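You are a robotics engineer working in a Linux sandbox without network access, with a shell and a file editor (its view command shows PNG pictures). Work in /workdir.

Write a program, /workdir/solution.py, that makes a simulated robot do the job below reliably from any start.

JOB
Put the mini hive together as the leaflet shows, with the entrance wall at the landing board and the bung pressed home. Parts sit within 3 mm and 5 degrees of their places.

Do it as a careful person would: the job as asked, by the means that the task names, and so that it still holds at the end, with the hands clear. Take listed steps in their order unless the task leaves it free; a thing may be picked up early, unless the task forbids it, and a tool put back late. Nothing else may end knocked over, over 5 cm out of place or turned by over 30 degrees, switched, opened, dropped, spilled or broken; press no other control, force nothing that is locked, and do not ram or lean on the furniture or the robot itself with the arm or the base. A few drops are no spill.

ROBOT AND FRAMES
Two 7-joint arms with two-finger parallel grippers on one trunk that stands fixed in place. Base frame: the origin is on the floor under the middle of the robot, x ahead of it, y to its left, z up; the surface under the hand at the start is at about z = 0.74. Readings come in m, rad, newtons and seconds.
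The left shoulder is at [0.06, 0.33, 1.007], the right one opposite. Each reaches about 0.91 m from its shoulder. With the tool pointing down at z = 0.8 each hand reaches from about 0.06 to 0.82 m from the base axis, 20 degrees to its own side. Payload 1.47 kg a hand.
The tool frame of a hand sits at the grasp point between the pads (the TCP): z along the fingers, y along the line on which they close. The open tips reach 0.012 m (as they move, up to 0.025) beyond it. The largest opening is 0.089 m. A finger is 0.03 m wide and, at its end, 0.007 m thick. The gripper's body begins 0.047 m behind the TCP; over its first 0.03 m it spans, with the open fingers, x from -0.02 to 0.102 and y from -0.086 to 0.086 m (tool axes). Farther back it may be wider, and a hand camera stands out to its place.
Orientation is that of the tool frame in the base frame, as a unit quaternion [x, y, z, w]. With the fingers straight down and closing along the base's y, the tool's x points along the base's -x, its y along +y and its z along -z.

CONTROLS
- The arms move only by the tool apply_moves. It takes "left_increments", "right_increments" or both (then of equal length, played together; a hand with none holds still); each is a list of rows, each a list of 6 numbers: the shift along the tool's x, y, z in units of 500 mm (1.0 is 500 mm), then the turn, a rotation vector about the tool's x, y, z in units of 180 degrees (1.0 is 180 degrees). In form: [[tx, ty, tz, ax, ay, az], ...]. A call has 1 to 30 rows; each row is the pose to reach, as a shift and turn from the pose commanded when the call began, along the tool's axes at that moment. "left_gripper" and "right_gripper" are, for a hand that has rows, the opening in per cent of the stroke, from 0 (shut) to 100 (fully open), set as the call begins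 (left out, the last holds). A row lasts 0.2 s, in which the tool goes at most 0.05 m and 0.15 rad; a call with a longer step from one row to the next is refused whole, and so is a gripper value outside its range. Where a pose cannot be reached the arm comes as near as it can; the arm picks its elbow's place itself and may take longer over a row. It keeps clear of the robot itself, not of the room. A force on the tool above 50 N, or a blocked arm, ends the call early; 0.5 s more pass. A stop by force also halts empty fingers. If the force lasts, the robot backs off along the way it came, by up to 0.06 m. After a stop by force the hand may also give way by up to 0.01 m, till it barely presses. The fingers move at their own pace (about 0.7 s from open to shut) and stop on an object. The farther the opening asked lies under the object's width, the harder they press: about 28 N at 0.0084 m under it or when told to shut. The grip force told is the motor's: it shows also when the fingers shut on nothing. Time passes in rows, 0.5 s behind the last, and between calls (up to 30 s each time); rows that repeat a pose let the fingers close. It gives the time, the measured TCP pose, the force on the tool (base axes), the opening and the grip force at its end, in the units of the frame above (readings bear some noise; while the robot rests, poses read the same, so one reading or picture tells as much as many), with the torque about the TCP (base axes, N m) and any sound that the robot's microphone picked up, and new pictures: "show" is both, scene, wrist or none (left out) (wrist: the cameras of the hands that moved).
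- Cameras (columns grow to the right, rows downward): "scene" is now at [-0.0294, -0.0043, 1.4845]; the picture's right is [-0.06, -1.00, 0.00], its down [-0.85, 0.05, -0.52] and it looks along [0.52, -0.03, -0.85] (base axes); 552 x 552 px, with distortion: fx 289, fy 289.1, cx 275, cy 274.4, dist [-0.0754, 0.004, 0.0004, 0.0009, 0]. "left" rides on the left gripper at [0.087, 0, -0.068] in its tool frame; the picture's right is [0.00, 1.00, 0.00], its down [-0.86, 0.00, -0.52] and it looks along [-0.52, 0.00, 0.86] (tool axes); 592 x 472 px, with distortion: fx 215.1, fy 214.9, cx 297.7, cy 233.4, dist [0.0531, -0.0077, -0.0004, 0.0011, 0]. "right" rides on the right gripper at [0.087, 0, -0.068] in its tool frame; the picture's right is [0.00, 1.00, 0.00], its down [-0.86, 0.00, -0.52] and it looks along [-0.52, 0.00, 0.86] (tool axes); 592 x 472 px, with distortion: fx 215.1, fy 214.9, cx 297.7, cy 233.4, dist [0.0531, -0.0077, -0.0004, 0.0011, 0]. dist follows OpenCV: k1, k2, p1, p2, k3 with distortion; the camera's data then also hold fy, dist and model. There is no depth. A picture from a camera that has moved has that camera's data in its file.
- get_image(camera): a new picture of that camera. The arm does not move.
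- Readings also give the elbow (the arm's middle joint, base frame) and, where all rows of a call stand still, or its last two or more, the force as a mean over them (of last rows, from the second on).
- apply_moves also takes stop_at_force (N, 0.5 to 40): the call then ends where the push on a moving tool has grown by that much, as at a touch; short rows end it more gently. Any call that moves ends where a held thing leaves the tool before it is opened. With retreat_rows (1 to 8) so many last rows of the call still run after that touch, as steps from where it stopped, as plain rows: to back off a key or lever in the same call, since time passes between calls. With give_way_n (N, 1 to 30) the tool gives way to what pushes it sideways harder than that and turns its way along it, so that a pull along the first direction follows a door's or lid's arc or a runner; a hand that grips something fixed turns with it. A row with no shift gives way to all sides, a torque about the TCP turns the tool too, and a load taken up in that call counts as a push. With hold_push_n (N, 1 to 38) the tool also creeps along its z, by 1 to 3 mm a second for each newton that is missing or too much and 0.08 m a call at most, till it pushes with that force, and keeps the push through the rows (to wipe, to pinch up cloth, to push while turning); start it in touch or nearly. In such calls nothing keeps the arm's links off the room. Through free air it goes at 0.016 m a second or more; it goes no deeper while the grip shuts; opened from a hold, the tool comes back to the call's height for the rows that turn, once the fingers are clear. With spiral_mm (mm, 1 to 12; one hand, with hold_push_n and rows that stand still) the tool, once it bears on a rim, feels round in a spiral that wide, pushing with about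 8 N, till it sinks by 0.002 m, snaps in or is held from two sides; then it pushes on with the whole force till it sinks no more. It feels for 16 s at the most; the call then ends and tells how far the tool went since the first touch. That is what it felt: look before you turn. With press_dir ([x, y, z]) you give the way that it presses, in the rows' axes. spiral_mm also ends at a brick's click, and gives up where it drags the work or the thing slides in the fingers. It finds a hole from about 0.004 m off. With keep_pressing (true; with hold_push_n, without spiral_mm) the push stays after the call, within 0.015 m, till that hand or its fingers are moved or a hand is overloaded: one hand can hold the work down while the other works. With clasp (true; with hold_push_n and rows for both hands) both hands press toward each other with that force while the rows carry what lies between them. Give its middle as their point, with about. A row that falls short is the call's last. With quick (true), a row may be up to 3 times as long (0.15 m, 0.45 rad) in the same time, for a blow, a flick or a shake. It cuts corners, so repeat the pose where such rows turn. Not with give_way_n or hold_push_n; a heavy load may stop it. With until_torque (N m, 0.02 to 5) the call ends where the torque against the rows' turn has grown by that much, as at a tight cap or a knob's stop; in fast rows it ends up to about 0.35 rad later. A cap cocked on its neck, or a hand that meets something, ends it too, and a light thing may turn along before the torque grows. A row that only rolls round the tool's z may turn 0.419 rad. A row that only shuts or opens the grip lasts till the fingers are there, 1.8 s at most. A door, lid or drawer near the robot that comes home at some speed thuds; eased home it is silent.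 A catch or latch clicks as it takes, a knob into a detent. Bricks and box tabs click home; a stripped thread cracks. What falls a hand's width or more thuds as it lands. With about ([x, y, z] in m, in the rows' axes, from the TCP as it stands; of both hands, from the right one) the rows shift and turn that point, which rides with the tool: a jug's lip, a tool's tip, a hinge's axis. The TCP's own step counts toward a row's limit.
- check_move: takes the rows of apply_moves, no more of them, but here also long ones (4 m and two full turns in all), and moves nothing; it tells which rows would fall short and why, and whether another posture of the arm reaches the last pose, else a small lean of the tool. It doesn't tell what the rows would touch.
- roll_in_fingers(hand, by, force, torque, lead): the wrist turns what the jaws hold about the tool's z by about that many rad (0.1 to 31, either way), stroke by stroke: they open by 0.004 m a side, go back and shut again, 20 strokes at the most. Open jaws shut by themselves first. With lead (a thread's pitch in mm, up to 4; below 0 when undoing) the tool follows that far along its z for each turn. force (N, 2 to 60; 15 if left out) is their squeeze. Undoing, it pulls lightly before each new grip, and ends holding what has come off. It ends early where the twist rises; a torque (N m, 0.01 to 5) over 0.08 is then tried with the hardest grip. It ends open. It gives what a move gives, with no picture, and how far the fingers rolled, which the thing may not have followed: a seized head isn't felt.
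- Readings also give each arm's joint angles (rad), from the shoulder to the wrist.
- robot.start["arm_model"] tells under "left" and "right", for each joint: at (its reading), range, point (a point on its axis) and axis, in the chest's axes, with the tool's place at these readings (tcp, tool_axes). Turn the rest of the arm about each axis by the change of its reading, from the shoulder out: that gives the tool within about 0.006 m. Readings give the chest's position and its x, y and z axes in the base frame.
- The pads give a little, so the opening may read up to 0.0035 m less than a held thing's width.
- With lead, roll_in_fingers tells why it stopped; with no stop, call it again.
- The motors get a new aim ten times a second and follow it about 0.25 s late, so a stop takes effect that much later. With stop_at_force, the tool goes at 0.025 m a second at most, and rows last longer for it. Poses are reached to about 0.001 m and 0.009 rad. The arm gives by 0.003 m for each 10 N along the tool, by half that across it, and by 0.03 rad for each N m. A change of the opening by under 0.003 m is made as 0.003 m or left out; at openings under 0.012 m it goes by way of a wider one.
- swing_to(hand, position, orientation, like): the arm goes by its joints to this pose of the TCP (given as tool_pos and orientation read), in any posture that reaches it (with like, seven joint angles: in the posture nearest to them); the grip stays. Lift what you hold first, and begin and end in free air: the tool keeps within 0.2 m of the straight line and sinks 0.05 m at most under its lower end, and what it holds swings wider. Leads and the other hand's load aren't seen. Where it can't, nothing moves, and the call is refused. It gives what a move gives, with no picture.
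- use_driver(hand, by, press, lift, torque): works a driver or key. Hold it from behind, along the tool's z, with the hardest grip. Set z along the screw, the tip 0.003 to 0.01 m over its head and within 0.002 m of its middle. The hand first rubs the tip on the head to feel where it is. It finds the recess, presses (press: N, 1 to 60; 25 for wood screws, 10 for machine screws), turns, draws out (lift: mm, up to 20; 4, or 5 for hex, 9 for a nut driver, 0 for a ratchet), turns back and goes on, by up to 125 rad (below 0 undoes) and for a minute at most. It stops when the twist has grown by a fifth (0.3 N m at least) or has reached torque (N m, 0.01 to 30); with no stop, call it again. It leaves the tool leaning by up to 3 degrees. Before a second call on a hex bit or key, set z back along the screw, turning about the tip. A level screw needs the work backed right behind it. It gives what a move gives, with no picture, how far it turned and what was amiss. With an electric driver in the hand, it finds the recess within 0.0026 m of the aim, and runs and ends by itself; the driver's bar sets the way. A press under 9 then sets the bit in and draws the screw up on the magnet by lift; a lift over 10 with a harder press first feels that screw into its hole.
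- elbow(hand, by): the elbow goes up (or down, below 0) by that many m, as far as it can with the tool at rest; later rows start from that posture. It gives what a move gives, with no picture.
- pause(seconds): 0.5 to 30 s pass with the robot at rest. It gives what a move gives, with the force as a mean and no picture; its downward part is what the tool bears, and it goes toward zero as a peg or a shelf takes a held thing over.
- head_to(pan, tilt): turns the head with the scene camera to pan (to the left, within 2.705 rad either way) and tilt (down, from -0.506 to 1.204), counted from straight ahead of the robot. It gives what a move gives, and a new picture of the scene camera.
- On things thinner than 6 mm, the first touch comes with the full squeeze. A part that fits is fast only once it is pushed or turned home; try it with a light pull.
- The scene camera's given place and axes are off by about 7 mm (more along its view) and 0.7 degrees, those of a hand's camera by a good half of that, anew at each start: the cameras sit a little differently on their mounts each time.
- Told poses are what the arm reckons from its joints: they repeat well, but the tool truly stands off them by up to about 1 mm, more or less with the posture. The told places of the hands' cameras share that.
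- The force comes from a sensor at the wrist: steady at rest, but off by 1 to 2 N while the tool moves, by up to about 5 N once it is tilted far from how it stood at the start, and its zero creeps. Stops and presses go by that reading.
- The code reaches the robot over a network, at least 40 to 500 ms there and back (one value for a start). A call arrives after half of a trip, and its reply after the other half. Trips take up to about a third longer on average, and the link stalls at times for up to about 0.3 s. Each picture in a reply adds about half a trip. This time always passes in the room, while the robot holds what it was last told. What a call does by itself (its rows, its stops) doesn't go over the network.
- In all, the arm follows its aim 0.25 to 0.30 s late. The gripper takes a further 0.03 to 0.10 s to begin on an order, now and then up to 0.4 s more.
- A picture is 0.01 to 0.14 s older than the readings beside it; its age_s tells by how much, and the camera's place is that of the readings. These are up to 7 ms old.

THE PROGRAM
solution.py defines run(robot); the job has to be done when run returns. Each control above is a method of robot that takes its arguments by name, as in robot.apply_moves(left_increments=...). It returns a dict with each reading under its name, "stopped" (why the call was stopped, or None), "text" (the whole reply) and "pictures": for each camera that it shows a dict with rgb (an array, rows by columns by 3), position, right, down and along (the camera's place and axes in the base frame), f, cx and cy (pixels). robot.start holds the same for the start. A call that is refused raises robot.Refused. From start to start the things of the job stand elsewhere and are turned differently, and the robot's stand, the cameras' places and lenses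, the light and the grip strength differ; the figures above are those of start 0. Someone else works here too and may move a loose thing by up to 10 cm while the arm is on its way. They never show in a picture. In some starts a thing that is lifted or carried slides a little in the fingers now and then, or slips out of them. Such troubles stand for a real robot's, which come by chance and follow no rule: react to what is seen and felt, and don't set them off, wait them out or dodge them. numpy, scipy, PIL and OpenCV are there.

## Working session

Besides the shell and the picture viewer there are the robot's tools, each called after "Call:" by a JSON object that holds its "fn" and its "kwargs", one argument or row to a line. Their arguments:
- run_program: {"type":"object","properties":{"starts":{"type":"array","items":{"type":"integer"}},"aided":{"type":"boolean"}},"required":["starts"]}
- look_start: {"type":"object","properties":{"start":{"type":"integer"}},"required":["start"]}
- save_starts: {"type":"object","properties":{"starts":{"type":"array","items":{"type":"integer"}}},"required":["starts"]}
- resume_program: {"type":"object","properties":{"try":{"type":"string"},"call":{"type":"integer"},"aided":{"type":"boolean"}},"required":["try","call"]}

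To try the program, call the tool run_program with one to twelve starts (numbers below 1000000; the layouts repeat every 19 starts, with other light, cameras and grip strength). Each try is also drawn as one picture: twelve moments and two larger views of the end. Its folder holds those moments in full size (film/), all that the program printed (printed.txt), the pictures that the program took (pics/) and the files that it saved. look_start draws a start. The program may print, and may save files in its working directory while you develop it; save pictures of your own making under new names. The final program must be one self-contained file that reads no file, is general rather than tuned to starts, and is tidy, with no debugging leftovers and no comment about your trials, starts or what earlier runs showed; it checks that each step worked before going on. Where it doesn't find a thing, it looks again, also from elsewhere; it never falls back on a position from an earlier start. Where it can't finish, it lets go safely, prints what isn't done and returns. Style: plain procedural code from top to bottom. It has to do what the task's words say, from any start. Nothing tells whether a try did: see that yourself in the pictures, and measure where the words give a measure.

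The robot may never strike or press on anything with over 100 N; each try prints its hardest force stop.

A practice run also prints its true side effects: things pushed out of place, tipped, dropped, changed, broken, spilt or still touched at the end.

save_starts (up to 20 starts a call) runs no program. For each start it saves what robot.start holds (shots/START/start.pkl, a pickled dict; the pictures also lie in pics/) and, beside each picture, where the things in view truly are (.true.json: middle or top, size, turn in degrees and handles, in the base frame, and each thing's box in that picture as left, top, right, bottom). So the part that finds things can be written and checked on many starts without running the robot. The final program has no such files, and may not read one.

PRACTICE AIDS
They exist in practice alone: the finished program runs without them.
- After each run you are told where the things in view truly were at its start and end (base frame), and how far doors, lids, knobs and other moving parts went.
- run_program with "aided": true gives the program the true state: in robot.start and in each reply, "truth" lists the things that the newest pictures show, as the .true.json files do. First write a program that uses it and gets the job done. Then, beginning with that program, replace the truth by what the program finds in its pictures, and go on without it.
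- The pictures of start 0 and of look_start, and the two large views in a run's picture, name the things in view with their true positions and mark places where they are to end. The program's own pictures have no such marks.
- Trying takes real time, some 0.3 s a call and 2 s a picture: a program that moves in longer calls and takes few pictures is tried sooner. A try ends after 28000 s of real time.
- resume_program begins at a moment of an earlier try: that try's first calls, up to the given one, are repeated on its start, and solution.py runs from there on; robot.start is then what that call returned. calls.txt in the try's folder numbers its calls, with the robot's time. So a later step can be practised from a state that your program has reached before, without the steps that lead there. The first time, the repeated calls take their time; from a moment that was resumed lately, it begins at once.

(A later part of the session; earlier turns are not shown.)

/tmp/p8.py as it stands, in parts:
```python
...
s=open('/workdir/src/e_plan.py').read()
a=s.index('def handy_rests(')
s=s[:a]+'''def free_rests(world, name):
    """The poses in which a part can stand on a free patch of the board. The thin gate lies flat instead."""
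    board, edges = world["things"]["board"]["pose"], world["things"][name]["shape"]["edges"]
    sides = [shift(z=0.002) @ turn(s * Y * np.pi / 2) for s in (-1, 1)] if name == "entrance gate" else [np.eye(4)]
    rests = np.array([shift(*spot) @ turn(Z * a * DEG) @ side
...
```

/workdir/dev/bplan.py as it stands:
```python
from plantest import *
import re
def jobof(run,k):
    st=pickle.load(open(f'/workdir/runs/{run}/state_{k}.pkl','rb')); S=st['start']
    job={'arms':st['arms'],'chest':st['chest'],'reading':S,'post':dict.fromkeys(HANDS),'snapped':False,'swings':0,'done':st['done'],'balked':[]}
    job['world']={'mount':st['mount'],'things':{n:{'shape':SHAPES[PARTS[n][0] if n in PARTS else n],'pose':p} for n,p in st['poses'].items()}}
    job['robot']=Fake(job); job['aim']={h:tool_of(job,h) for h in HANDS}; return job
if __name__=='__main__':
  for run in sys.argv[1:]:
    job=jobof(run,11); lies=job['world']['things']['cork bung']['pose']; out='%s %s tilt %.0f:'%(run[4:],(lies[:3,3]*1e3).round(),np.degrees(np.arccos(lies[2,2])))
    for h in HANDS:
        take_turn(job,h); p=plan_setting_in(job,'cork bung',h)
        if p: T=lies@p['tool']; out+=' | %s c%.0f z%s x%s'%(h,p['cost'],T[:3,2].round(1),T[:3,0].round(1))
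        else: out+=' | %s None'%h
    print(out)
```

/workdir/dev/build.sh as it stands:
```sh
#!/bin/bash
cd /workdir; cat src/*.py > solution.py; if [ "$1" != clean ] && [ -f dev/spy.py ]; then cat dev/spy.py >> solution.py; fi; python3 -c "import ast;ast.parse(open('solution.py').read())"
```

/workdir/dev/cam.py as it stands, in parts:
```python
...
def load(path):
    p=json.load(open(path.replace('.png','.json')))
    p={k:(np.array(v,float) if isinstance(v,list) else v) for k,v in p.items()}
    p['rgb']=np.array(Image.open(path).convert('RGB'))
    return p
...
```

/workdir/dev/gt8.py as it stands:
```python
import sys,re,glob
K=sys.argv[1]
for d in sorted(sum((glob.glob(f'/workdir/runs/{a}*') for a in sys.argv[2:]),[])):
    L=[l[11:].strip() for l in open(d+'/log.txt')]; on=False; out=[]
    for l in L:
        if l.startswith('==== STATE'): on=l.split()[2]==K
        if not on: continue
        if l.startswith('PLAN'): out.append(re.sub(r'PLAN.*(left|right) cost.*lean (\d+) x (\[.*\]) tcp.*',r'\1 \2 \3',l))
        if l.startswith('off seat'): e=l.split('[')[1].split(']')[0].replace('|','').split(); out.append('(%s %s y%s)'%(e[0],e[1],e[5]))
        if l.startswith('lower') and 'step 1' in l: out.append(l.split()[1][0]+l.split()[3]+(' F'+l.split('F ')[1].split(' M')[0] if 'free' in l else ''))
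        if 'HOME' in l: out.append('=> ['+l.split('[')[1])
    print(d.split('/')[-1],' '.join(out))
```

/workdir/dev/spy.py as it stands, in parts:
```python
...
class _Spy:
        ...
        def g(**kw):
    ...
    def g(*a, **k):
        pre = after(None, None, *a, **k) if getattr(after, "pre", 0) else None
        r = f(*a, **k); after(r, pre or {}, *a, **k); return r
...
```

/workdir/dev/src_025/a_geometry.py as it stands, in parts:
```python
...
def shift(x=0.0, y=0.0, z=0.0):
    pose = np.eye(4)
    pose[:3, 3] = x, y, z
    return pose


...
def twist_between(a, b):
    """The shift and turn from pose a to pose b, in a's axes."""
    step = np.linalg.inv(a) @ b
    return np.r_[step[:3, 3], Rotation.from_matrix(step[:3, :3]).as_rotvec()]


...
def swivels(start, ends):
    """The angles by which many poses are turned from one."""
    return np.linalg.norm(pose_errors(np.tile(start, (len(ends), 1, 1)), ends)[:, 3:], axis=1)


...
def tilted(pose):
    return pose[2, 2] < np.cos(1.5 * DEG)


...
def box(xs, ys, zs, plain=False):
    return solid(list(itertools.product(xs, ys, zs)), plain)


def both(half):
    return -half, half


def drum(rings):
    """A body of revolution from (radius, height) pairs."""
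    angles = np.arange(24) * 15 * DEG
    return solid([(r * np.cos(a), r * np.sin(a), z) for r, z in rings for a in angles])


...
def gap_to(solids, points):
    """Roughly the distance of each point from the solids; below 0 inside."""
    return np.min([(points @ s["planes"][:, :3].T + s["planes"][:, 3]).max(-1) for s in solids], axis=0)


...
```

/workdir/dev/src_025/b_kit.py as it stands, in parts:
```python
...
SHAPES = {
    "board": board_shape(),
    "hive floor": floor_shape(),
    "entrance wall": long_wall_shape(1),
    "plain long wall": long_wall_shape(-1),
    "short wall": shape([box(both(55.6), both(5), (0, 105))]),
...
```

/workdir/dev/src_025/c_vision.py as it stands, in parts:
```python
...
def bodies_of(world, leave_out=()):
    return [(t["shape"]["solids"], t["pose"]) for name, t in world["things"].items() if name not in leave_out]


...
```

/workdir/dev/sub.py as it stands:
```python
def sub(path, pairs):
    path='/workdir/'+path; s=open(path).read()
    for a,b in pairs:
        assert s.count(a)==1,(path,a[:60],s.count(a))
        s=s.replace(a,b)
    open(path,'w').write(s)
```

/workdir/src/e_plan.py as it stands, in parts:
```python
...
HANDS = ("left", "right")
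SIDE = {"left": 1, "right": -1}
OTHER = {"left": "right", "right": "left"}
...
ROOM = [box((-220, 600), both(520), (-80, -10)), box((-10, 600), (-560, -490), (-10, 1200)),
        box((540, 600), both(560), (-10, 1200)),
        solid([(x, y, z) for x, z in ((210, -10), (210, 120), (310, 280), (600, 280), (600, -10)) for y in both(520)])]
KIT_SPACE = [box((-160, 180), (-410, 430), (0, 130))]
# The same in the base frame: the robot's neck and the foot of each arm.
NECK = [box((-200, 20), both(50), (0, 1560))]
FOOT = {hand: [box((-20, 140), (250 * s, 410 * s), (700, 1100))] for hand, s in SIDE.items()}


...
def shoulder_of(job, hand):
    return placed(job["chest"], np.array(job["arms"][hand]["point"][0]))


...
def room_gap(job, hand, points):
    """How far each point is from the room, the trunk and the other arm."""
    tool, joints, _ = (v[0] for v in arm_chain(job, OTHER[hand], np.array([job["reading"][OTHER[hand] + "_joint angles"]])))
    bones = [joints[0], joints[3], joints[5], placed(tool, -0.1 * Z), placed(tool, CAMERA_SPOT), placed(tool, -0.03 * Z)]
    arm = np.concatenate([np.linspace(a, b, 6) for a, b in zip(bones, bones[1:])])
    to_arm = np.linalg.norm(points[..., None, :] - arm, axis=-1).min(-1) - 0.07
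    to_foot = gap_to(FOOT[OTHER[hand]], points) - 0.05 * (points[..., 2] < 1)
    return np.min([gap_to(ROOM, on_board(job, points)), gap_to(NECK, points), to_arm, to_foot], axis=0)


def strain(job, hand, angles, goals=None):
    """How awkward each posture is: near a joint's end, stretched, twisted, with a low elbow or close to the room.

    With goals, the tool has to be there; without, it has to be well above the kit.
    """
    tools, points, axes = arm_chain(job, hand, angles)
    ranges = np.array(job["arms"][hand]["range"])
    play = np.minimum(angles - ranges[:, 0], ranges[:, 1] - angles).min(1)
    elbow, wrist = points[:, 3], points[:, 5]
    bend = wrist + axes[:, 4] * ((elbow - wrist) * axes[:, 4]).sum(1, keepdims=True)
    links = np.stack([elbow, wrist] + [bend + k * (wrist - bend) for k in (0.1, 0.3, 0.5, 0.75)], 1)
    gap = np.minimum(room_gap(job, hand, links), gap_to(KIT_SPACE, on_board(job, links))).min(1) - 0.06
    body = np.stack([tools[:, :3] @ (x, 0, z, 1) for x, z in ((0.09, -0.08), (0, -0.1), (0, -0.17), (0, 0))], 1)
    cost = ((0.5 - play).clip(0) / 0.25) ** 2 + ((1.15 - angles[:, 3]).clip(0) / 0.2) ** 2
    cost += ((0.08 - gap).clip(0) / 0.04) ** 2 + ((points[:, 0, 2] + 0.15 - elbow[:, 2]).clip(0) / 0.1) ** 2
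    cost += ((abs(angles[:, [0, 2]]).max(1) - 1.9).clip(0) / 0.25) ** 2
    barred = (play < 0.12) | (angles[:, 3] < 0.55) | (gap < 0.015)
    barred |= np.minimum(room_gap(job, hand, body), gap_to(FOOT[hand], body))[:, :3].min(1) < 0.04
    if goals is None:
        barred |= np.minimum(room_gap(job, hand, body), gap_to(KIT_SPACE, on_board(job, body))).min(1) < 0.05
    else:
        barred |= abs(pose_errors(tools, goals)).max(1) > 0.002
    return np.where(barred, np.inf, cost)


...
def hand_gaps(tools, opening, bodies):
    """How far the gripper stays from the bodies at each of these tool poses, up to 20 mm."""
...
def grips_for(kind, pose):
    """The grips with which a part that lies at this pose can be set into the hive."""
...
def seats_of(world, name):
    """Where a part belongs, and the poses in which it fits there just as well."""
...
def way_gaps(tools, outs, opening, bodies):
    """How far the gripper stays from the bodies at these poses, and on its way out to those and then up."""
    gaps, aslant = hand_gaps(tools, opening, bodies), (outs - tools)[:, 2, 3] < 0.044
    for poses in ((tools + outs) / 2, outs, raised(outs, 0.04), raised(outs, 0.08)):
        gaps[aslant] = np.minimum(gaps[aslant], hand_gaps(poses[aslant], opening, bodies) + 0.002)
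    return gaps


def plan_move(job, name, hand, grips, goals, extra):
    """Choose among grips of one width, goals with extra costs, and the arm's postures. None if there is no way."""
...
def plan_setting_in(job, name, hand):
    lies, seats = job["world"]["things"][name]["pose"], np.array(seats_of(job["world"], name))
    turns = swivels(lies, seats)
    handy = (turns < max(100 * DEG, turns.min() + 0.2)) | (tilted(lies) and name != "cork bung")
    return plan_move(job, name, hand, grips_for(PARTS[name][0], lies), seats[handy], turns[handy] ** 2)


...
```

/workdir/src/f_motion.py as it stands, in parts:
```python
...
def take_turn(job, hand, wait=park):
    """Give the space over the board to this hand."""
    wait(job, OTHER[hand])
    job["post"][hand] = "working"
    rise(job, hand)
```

```bash
cd /workdir/dev; export OMP_NUM_THREADS=1 OPENBLAS_NUM_THREADS=1; cat > bplan2.py <<'EOF'
from bplan import *
job=jobof(sys.argv[1],11); w=job['world']; name='cork bung'; lies=w['things'][name]['pose']; print('axis',lies[:3,2])
G=grips_for(name,lies); tools=np.array([g[1] for g in G]); outs=np.array([shift(*0.045*g[2])@g[1] for g in G])
others=bodies_of(w,[name])+[(ROOM,w['things']['board']['pose'])]
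clear=way_gaps(lies@tools,lies@outs,0.05,others); own=hand_gaps(tools,0.044,[(SHAPES[name]['solids'],np.eye(4))])
seats=np.array(seats_of(w,name)); print('turns',np.degrees(swivels(lies,seats)).round())
for k in range(len(G)):
    T=lies@tools[k]; gg=way_gaps(seats@tools[k],seats@outs[k],0.036,others)
    if clear[k]>0.0005 and -T[2,2]>0.6:
        o=''
        for h in HANDS:
            take_turn(job,h); ps=[plan_move(job,name,h,[G[k]],s[None],np.zeros(1)) for s in seats]; o+=' | '+' '.join('%2.0f'%p['cost'] if p else ' .' for p in ps)
        print(k,'c%.1f'%G[k][0],'z',T[:3,2].round(1),'x',T[:3,0].round(1),'clear %.1f own %.1f goal %.1f'%(clear[k]*1e3,own[k]*1e3,gg.max()*1e3),o)
EOF
python3 bplan2.py 027_start76
```

```text
axis [-0.82 -0.    0.57]
turns [180. 141. 103.  70.  55.  70. 102. 140.]
11 c2.3 z [ 0.7  0.  -0.8] x [-0.8 -0.  -0.7] clear 1.7 own 4.2 goal 3.8  |  .  .  .  .  .  .  .  . |  .  .  .  .  .  .  .  .
12 c1.2 z [ 0.5  0.  -0.9] x [-0.9 -0.  -0.5] clear 6.4 own 4.2 goal 1.0  |  .  .  .  .  .  .  .  . |  .  .  .  .  .  .  .  .
13 c3.2 z [ 0.5  0.  -0.9] x [-0.9 -0.  -0.5] clear 7.8 own 4.2 goal 3.5  |  .  .  .  .  .  .  .  . |  .  .  .  .  .  .  .  .
14 c2.7 z [ 0.2  0.  -1. ] x [-1.  -0.  -0.2] clear 9.5 own 4.2 goal 0.8  |  .  .  .  .  .  .  .  . |  .  .  .  .  .  .  .  .
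15 c4.7 z [ 0.2  0.  -1. ] x [-1.  -0.  -0.2] clear 10.9 own 4.2 goal 3.3  |  .  .  .  .  .  .  .  . |  .  .  .  .  .  .  .  .
16 c4.8 z [-0. -0. -1.] x [-1. -0.  0.] clear 9.5 own 4.2 goal 0.7  |  .  .  .  .  .  .  .  . |  .  .  .  .  .  .  .  .
17 c6.8 z [-0. -0. -1.] x [-1. -0.  0.] clear 10.9 own 4.2 goal 3.2  |  .  .  .  .  .  .  .  . |  .  .  .  .  .  .  .  .
18 c4.8 z [-0. -0. -1.] x [ 1.  0. -0.] clear 9.5 own 4.2 goal 0.7  |  .  .  .  .  .  .  .  . | 12  . 12  .  .  .  .  .
19 c6.8 z [-0. -0. -1.] x [ 1.  0. -0.] clear 10.9 own 4.2 goal 3.2  |  .  .  .  .  .  .  .  . |  .  . 12  .  .  .  .  .
20 c2.7 z [ 0.2  0.  -1. ] x [1.  0.  0.2] clear 9.5 own 4.2 goal 0.8  |  .  .  .  .  .  .  .  . |  .  .  .  .  .  .  .  .
21 c4.7 z [ 0.2  0.  -1. ] x [1.  0.  0.2] clear 10.9 own 4.2 goal 3.3  |  .  .  .  .  .  .  .  . |  .  .  .  .  .  .  .  .
22 c1.2 z [ 0.5  0.  -0.9] x [0.9 0.  0.5] clear 6.4 own 4.2 goal 1.0  |  .  .  .  .  .  .  .  . |  .  .  .  .  .  .  .  .
23 c3.2 z [ 0.5  0.  -0.9] x [0.9 0.  0.5] clear 7.8 own 4.2 goal 3.5  |  .  .  .  .  .  .  .  . |  .  .  .  .  .  .  .  .
25 c2.3 z [ 0.7  0.  -0.8] x [0.8 0.  0.7] clear 1.7 own 4.2 goal 3.8  |  .  .  .  .  .  .  .  . |  .  .  .  .  .  .  .  .
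```

```bash
cd /workdir; cat > /tmp/p10.py <<'EOF'
import sys; sys.path.insert(0,'/workdir/dev')
from sub import sub
sub('src/e_plan.py',[
('''    to_foot = gap_to(FOOT[OTHER[hand]], points) - 0.05 * (points[..., 2] < 1)
''','''    to_foot = gap_to(FOOT, points - shoulder_of(job, OTHER[hand]))
'''),
('''# The same in the base frame: the robot's neck and the foot of each arm.
NECK = [box((-200, 20), both(50), (0, 1560))]
FOOT = {hand: [box((-20, 140), (250 * s, 410 * s), (700, 1100))] for hand, s in SIDE.items()}
''','''# The same for the robot's neck, in the base frame, and for the foot of an arm, counted from its shoulder.
NECK = [box((-200, 20), both(50), (0, 1560))]
FOOT = [drum(((125, -310), (125, -110), (85, 90)))]
'''),
('gap_to(FOOT[hand], body)','gap_to(FOOT, body - shoulder_of(job, hand))'),
('| (tilted(lies) and name != "cork bung")','| tilted(lies)'),
])
EOF
python3 /tmp/p10.py; cd dev; export OMP_NUM_THREADS=1 OPENBLAS_NUM_THREADS=1; python3 bplan.py 027_start76 026_start57 015_start19 014_start0 026_start58 027_start70 026_start66 026_start63 2>&1 | cut -c1-200; (python3 plantest.py 0 1 2 3 4 5 6 7 8 9 > /tmp/pa.txt 2>&1 &  python3 plantest.py 10 11 12 13 14 15 16 17 18 > /tmp/pb.txt 2>&1; wait); cat /tmp/pa.txt /tmp/pb.txt
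```

```text
start76 [ 240. -178.  751.] tilt 55: | left c9 z[ 0.5  0.  -0.9] x[0.9 0.  0.5] | right c15 z[-0. -0. -1.] x[ 1.  0. -0.]
start57 [ 242. -179.  750.] tilt 56: | left c9 z[ 0.5 -0.  -0.9] x[ 0.9 -0.   0.5] | right None
start19 [ 241. -178.  749.] tilt 56: | left c9 z[ 0.5  0.  -0.9] x[0.9 0.  0.5] | right None
start0 [ 233. -179.  745.] tilt 12: | left c4 z[ 0.2 -0.  -1. ] x[ 1.  -0.2  0.2] | right c7 z[-0.  0. -1.] x[-1.   0.2  0. ]
start58 [ 268. -287.  751.] tilt 0: | left c5 z[ 0.2 -0.2 -1. ] x[ 0.7 -0.7  0.2] | right c5 z[-0.3 -0.3 -0.9] x[ 0.6  0.6 -0.5]
start70 [ 250. -283.  749.] tilt 0: | left c5 z[ 0.2 -0.2 -1. ] x[ 0.7 -0.7  0.2] | right c5 z[-0.5 -0.  -0.9] x[ 0.9 -0.  -0.5]
start66 [ 276. -277.  741.] tilt 6: | left c4 z[ 0.3 -0.2 -0.9] x[ 0.7 -0.7  0.3] | right c5 z[-0.4  0.  -0.9] x[ 0.9 -0.  -0.4]
start63 [ 288. -343.  752.] tilt 0: | left c7 z[-0.3 -0.3 -0.9] x[ 0.6  0.6 -0.5] | right c4 z[-0.2  0.2 -1. ] x[-0.7  0.7  0.2]
 0 [ 0.42 -0.05]  L0/0 L0/0 L1/0 L0/0 L2/22 L3/12 L3/12 L3/12 L3/12 L4/0s R2/12 L!9/27s R1/0 29s
 1 [ 0.42 -0.2 ]  L1/0 L2/24 L6/34 L0/0 L3/22s L4/0 L3/12 L3/12 L6/24s L7/34 R2/0 R4/14 R0/0 20s
 2 [ 0.47 -0.05]  L1/12 L1/12 L2/12 L1/0 L2/22 L3/0 L2/0 L2/0 L4/0s L3/12 R1/0 R3/14 R1/0 21s
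 3 [ 0.42 -0.2 ]  L1/0 L2/24 L6/43 L0/0 L3/22s L3/0 L3/12 L3/12 L6/24s L7/34 R2/0 R3/0 R0/0 17s
 4 [ 0.57 -0.15]  L2/24 R!8/43s R!8/43s L1/12 L2/22 L4/24 L4/24 L5/24 L7/34s L8/43 R1/0 R3/0 R0/0 21s
 5 [ 0.57 -0.1 ]  L1/12 L7/43 L5/34 L1/12 L2/22 L3/12 L3/12 L4/24 L4/24 L6/34 R1/0 R3/0 R0/0 19s
 6 [ 0.42 -0.2 ]  L1/0 L2/24 L6/34 L1/0 L2/22 L3/0 L3/12 L3/12 L4/24 L6/34 R2/0s R4/14 R1/0 19s
 7 [ 0.52 -0.2 ]  L2/24 L7/43 R!4/24s L1/12 L3/22s L5/24 L4/24 L5/34 R!2/0 R!3/0 R1/0 R4/14 R0/0 21s
 8 [ 0.47 -0.15]  L0/0 L2/24 L4/34 L0/0 L3/22s L3/0 L3/12 L3/12 L5/12 L6/24 R2/0s R3/0 R0/0 19s
 9 [ 0.47 -0.2 ]  L1/12 L3/34 L9/43 L1/12 L3/22s L4/12 L3/12 L4/24 L6/24 R!4/0 R!1/0 R!5/21 R!1/0 25s
10 [ 0.57 -0.2 ]  L3/34 R!6/34s R!4/34s L2/24 L3/30s L5/24 L5/34 L8/34 R!2/0 R!3/0 R1/0 R6/14 R1/0 25s
11 [ 0.52 -0.1 ]  L0/0 L3/34 L5/24s L0/0 L3/22s L3/0 L3/12 L2/12 L3/12 L5/24 R2/0s R3/14 R1/0 20s
12 [ 0.47 -0.2 ]  L1/12 L3/34 L9/43 L1/12 L3/22s L4/12 L3/12 L4/24 L7/24s L8/34 R2/0 R3/0 R1/0 21s
13 [ 0.42 -0.2 ]  L1/0 L2/24 L6/34 L0/0 L3/22s L4/0 L3/12 L3/12 L6/24s L7/34 R2/0 R5/28 R1/0 20s
14 [ 0.62 -0.1 ]  L2/24 L!23/58s L8/43 L2/12 L2/22 L5/24 L4/24 L5/24 L6/34 L8/43 R1/12 R3/14 R5/12 19s
15 [ 0.47 -0.15]  L0/0 L2/24 L4/34 L0/0 L2/22 L3/0 L3/12 L3/12 L4/24 L5/24 R1/0 R3/0 R0/0 19s
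16 [ 0.52 -0.15]  L1/12 L5/34 L7/34 L1/12 L3/22s L4/12 L3/12 L4/24 L4/24 L7/34 R1/0 R7/8 R0/0 21s
17 [ 0.47 -0.15]  L0/0 L2/24 L4/34 L0/0 L2/22 L3/0 L3/12 L3/12 L4/24 L6/24 R1/0 R3/0 R0/0 18s
18 [ 0.57 -0.1 ]  L1/12s L7/43 L6/34 L1/12 L3/22s L4/12 L3/12 L4/24 L5/24 L7/34s R1/0 R3/0 R0/0 20s
```

```bash
cd /workdir; dev/build.sh; python3 dev/gt8.py 4 027_start60 027_start76 027_start74 | cut -c1-900; python3 dev/gt8.py 0 027_start74 027_start73 | cut -c1-700;  python3 dev/gt8.py 10 027 026 | cut -c1-520
```

```text
027_start60 left 22 [-0.9 -0.  -0.4] (-13.8 -0.0 y0.06) (0.0 0.3 y0.08) T4.4 (-0.3 -0.1 y0.19) T4.7 (0.4 0.5 y0.16) T4.8 (1.8 0.3 y0.18) T4.8 (-1.1 0.3 y0.20) f0.0 F[0.8, -1.1, 1.3] T4.7 => [0.4 -0.1 0.5 | 0.10 -0.50 -0.24]
027_start74 left 22 [-0.9 -0.  -0.4] (-14.3 -0.4 y-0.24) (-0.6 -0.1 y-0.13) T4.8 (0.3 -0.5 y-0.12) f0.2 F[-0.4, 0.0, -0.3] T4.5 => [0.3 -0.2 0.5 | 0.21 -0.48 -0.25]
027_start76 left 22 [-0.9  0.  -0.4] => [-13.2 1.2 38.1 | -0.15 0.08 0.43] left 3 [-1.   0.   0.1] right 3 [-1.   0.   0.1] left 3 [-1.   0.   0.1] right 3 [-1.   0.   0.1] (13.6 -0.3 y-0.19) (0.1 0.1 y-0.15) f0.1 F[-1.1, 0.8, 0.0] T5.0 => [-0.1 -0.0 0.9 | -0.06 0.28 0.11]
027_start73 left 12 [ 0.  -1.   0.2] (0.6 5.6 y0.08) (0.1 -0.7 y0.04) T2.1 (0.1 0.6 y0.03) T3.3 (0.4 -0.4 y0.01) T1.4 T4.9 => [0.1 -0.2 0.4 | 0.13 -0.34 -0.02]
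027_start74 left 0 [ 0. -1.  0.] (0.5 -1.3 y-0.09) (0.1 0.1 y-0.18) T2.1 (-0.2 0.0 y-0.19) T3.6 (-0.1 -0.4 y-0.06) T3.0 (0.6 0.2 y-0.11) T2.8 (-0.0 -0.4 y-0.07) f0.4 F[0.1, -0.3, -1.0] T4.7 => [0.9 -0.1 0.5 | 0.07 -0.33 0.05]
026_start57 right 12 [ 1.   0.1 -0.2] (-1.1 0.5 y0.18) (0.6 -0.7 y0.12) T5.2 => [1.0 0.4 -0.3 | 0.00 0.40 0.38]
026_start58 right 0 [ 1.  0. -0.] (1.1 -0.5 y-0.00) (0.3 0.1 y0.03) T6.0 => [-0.7 -0.0 -0.1 | -0.14 -0.22 0.00]
026_start59 right 0 [ 1.  0. -0.] (0.5 1.7 y-0.44) (0.1 0.5 y0.02) T5.6 => [-1.5 0.0 -0.2 | -0.22 -0.32 -0.31]
026_start60 
026_start61 right 0 [ 1.  0. -0.] (-0.5 0.4 y0.01) (0.2 0.1 y0.06) T5.8 => [1.4 -0.5 0.1 | 0.13 0.20 -0.05]
026_start62 right 0 [ 1. -0. -0.] (-1.6 1.2 y-0.01) (-0.9 1.4 y-0.11) T6.2 => [-0.8 -1.4 -0.0 | -0.17 -0.26 -0.07]
026_start63 right 0 [ 1.  0. -0.] (-1.7 -1.5 y-0.16) (0.1 -0.1 y-0.12) T5.6 => [1.5 0.5 0.2 | 0.03 0.31 -0.19]
026_start64 right 0 [ 1.  0. -0.] (0.1 0.4 y0.02) (0.0 -0.2 y-0.01) T5.9 => [1.8 -1.0 -0.2 | 0.13 0.41 -0.08] right 0 [ 1. -0. -0.] (-1.4 -0.2 y0.00) (-0.4 0.4 y-0.04) T5.1 => [0.8 0.2 -0.3 | 0.07 0.39 -0.21]
026_start65 right 0 [-1.  0.  0.] (-0.6 -0.7 y-0.01) (0.4 -0.5 y-0.02) T5.5 => [-0.0 -0.2 -0.0 | -0.09 -0.11 -0.08]
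026_start66 right 0 [ 1.  0. -0.] (1.4 -2.0 y-0.12) (0.2 0.4 y-0.11) T5.8 => [-1.0 -1.0 -0.0 | -0.02 -0.22 -0.22]
026_start67 right 0 [ 1.  0. -0.] right 0 [ 1. -0.  0.] (0.4 0.6 y0.17) (0.1 0.4 y0.16) T5.8 => [0.7 0.6 0.1 | 0.19 0.27 0.07]
026_start68 right 0 [ 1.  0. -0.] (2.2 -0.1 y0.27) (-0.3 0.1 y0.22) T5.1 => [-1.1 0.1 -0.3 | -0.19 -0.04 0.22]
027_start60 right 0 [1. 0. 0.] (-0.1 -1.2 y-0.35) (0.8 0.7 y-0.30) T5.6 => [1.6 -0.4 0.2 | 0.07 0.25 -0.29]
027_start69 right 0 [1.  0.1 0. ] (-0.7 0.3 y0.10) (0.3 0.9 y-0.12) T5.9 => [1.7 -0.9 0.1 | 0.02 0.11 -0.20] right 0 [ 1.  0. -0.] (0.2 0.1 y-0.12) (0.4 -0.1 y-0.19) T6.1 => [2.1 1.3 -0.1 | 0.12 0.14 -0.22] left 12 [-1.  -0.  -0.2] (-0.2 0.8 y-0.35) (1.0 0.3 y0.19) T6.0 => [-1.2 1.0 -0.2 | 0.07 0.29 -0.02]
027_start70 right 0 [ 1.  0. -0.] (-1.3 -0.2 y-0.08) (0.2 0.7 y-0.02) T6.2 => [1.9 0.3 -0.0 | 0.11 0.14 -0.01] left 0 [ 1.  0. -0.] (0.8 -0.5 y0.01) (-0.5 0.2 y0.02) T6.6 => [0.3 -0.2 0.2 | 0.09 0.33 -0.03]
027_start71 right 0 [ 1. -0. -0.] right 0 [ 1. -0. -0.] (1.7 0.3 y-0.17) (0.7 0.7 y-0.22) T5.4 => [-1.4 0.3 -0.1 | -0.12 -0.19 -0.37]
027_start72 right 0 [-1. -0.  0.] (-0.0 -0.8 y-0.20) (0.4 -0.4 y-0.17) T5.5 => [0.3 0.3 -0.1 | 0.15 0.24 -0.27]
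027_start73 right 0 [ 1.  0. -0.] (-0.9 -0.6 y-0.01) (0.4 -1.2 y0.06) T6.5 => [-1.5 0.7 0.3 | 0.15 -0.10 -0.08]
027_start74 right 0 [-1. -0. -0.] (0.7 -0.7 y0.34) (-0.1 0.5 y-0.21) T5.6 => [-0.6 -1.4 0.2 | 0.05 0.24 -0.17]
027_start75 right 0 [ 1.  0. -0.] (-1.4 0.2 y-0.13) (0.1 0.7 y0.47) T5.8 => [0.8 0.8 0.3 | 0.14 0.12 0.14]
027_start76 right 12 [ 1.   0.1 -0.2] (0.6 -0.2 y-0.14) (-0.1 -0.7 y-0.00) T5.1 => [0.8 0.5 0.3 | 0.08 0.11 0.10]
027_start79 right 0 [ 1. -0. -0.] (-0.5 -0.1 y-0.20) (0.0 -0.4 y-0.22) T5.9 => [-1.4 -0.8 -0.1 | -0.15 -0.24 -0.06]
027_start86 right 0 [ 1.  0. -0.] (0.2 -0.3 y0.08) (0.6 0.3 y0.13) T5.4 => [1.4 -0.1 -0.3 | 0.01 0.39 0.13]
027_start90 right 0 [ 1.  0. -0.] right 0 [ 1. -0. -0.] (-0.5 -0.7 y-0.07) (0.3 0.9 y-0.08) T5.0 => [-0.9 0.3 0.1 | -0.05 -0.37 -0.23]
```

```bash
cd /workdir/dev; export OMP_NUM_THREADS=1 OPENBLAS_NUM_THREADS=1; cat > crown.py <<'EOF'
from T import *
rows=[]
for d in sorted(sum((glob.glob(f'/workdir/runs/{a}*') for a in sys.argv[1:]),[])):
    R=pickle.load(open(d+'/rec.pkl','rb')); hive=None; seq=[]
    for r in R:
        Tt=r['truth'] or []
        for t in Tt:
            if t['name']=='hive floor': hive=np.array(t['centre'])*1e3+(19.1,0,-63.5)
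        if r['names']!=['crown board'] or 'hive floor' not in r['poses']: continue
        H=r['poses']['hive floor']; c=r['poses']['crown board']; e=twist_between(H,c)[:3]*1e3-(0,0,127)
        tr=[np.array(t['centre'])*1e3-hive-(0,0,138) for t in Tt if t['name']=='crown board']
        if np.linalg.norm(e[:2])<8 and tr: seq.append((e,tr[0],r['views'][0]['call'],(H[:3,3]*1e3-hive)[:2],r['plan']))
    held=[k for k,s in enumerate(seq) if 3<s[0][2]<9]
    if not held: continue
    k=held[-1]; a=seq[k]; b=seq[k+1]; z=seq[-1]; g=a[4]['tool']
    rows.append(np.r_[a[0][:2],a[1][:2],b[0][:2],b[1][:2],z[0][:2],z[1][:2],b[3]])
    print(d[-7:],'held est/true',a[0][:2].round(1),a[1][:2].round(1),'set',b[0][:2].round(1),b[1][:2].round(1),'pressed',z[0][:2].round(1),z[1][:2].round(1),'tool',(g[:2,3]*1e3-hive[:2]).round(),g[0,0].round())
rows=np.array(rows); print(rows.mean(0).round(2)); print(rows.std(0).round(2))
print('est-true set',(rows[:,4:6]-rows[:,6:8]).mean(0),(rows[:,4:6]-rows[:,6:8]).std(0),'held',(rows[:,0:2]-rows[:,2:4]).mean(0),(rows[:,0:2]-rows[:,2:4]).std(0),'pressed',(rows[:,8:10]-rows[:,10:12]).mean(0),(rows[:,8:10]-rows[:,10:12]).std(0))
EOF
python3 crown.py 026 027 023
```

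```text
start23 held est/true [ 0.2 -0.2] [-0.1  1. ] set [0.7 0.2] [0.9 1. ] pressed [0.3 1.5] [-0.1  1. ] tool [ 0. 49.] 1.0
start33 held est/true [0.6 0.7] [0.9 0. ] set [ 1.6 -0.2] [0.9 0. ] pressed [ 1.6 -0.2] [0.9 0. ] tool [-9. 50.] 1.0
start40 held est/true [-0.5 -0.8] [-1.1 -1. ] set [-0.2  0.1] [-1.1  0. ] pressed [ 0.6 -0.6] [-0.1 -1. ] tool [-7. 49.] -1.0
start42 held est/true [0.2 0.3] [0.9 1. ] set [ 0.5 -0.2] [0.9 0. ] pressed [0.4 0.5] [1.9 0. ] tool [ 2. 50.] 1.0
start44 held est/true [ 0.  -0.9] [ 0.9 -1. ] set [0.8 0.6] [0.9 0. ] pressed [-0.3 -0.5] [0.9 0. ] tool [  1. -50.] 1.0
start47 held est/true [-0.5  0.4] [-2.1  1. ] set [0.7 0.5] [-1.1  1. ] pressed [-0.6  0.1] [-2.1  1. ] tool [-1. 50.] 1.0
start57 held est/true [ 0.6 -0.7] [ 1.9 -1. ] set [1.  0.4] [0.9 0. ] pressed [1.  0.6] [-0.1  1. ] tool [  7. -50.] 1.0
start58 held est/true [-0.3 -0.1] [-0.1  0. ] set [0.7 0. ] [-0.1  1. ] pressed [1.  0.3] [0.9 1. ] tool [  1. -48.] 1.0
start59 held est/true [-0.1 -0.5] [0.9 0. ] set [ 1.5 -0. ] [0.9 1. ] pressed [1.8 0.6] [1.9 0. ] tool [  0. -49.] 1.0
start61 held est/true [0.2 0.1] [0.9 1. ] set [ 1.4 -0.5] [0.9 0. ] pressed [ 1.5 -0.5] [ 0.9 -1. ] tool [-1. 49.] 1.0
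start62 held est/true [ 0.9 -1.4] [0.9 0. ] set [0.8 1.4] [-0.1  1. ] pressed [1.1 1.8] [0.9 2. ] tool [ 0. 48.] 1.0
start63 held est/true [ 0.1 -0.1] [0.9 0. ] set [1.5 0.5] [1.9 1. ] pressed [1.  0.9] [-0.1  1. ] tool [-1. 50.] 1.0
start64 held est/true [-0.4  0.4] [-0.1  0. ] set [0.8 0.2] [-0.1  0. ] pressed [ 0.2 -2.3] [-1.1 -2. ] tool [-1. 50.] 1.0
start65 held est/true [-0.4  0.5] [-1.1  0. ] set [0.  0.2] [-0.1  0. ] pressed [ 0.4 -0.2] [-0.1  0. ] tool [ -1. -49.] -1.0
start66 held est/true [-0.2 -0.4] [-0.1  0. ] set [1. 1.] [0.9 1. ] pressed [-0.4  0.8] [-1.1  1. ] tool [-1. 49.] 1.0
start67 held est/true [0.1 0.4] [0.9 1. ] set [0.7 0.6] [0.9 1. ] pressed [-0.5  1.5] [-1.1  2. ] tool [-0. 50.] 1.0
start68 held est/true [ 0.3 -0.1] [0.9 0. ] set [ 1.1 -0.1] [-0.1  0. ] pressed [0.9 0.2] [0.9 0. ] tool [ -0. -49.] 1.0
start60 held est/true [0.8 0.7] [0.9 1. ] set [ 1.6 -0.4] [0.9 0. ] pressed [1.3 0.3] [0.9 1. ] tool [  1. -48.] 1.0
start69 held est/true [1.  0.3] [-0.1  1. ] set [-1.2  1. ] [-1.1  1. ] pressed [-0.1  1.3] [-1.1  2. ] tool [-5. 50.] -1.0
start70 held est/true [-0.5  0.2] [-0.1  1. ] set [ 0.3 -0.2] [-1.1  0. ] pressed [-1.4 -0.1] [-2.1  0. ] tool [-2. 50.] 1.0
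start71 held est/true [-0.7 -0.7] [-0.1 -1. ] set [ 1.4 -0.3] [-0.1 -1. ] pressed [1.7 0.6] [0.9 0. ] tool [ -1. -50.] 1.0
start72 held est/true [ 0.4 -0.4] [-0.1 -1. ] set [0.3 0.3] [-0.1  0. ] pressed [ 2.3 -0.5] [ 0.9 -1. ] tool [  1. -50.] -1.0
start73 held est/true [ 0.4 -1.2] [-1.1  0. ] set [-1.5  0.7] [-2.1  1. ] pressed [-1.8  1. ] [-2.1  1. ] tool [  0. -50.] 1.0
start74 held est/true [-0.1  0.5] [-1.1  0. ] set [-0.6 -1.4] [-1.1 -1. ] pressed [-1.7 -1.3] [-2.1 -1. ] tool [  0. -49.] -1.0
start75 held est/true [0.1 0.7] [0.9 2. ] set [0.8 0.8] [0.9 2. ] pressed [1.5 1.1] [0.9 2. ] tool [-1. 50.] 1.0
start76 held est/true [-0.1 -0.7] [0.9 0. ] set [0.8 0.5] [0.9 1. ] pressed [0.8 0.5] [0.9 1. ] tool [  6. -49.] 1.0
start79 held est/true [-0.   0.4] [-0.1  1. ] set [1.4 0.8] [-0.1  1. ] pressed [1.2 0.9] [0.9 1. ] tool [ -1. -48.] 1.0
start86 held est/true [0.6 0.3] [0.9 0. ] set [ 1.4 -0.1] [0.9 0. ] pressed [ 1.6 -0.1] [0.9 0. ] tool [  0. -49.] 1.0
start90 held est/true [-0.3 -0.9] [-0.1 -1. ] set [ 0.9 -0.3] [0.9 0. ] pressed [ 1.1 -0.1] [0.9 0. ] tool [  1. -50.] 1.0
[ 0.09 -0.11  0.21  0.17  0.7   0.21  0.21  0.41  0.57  0.28  0.11  0.41 -0.21 -0.46]
[0.44 0.59 0.88 0.79 0.77 0.56 0.91 0.67 1.05 0.87 1.19 1.   0.64 0.72]
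est-true set [ 0.49 -0.2 ] [0.6  0.45] held [-0.12 -0.28] [0.75 0.6 ] pressed [ 0.46 -0.14] [0.65 0.45]
```

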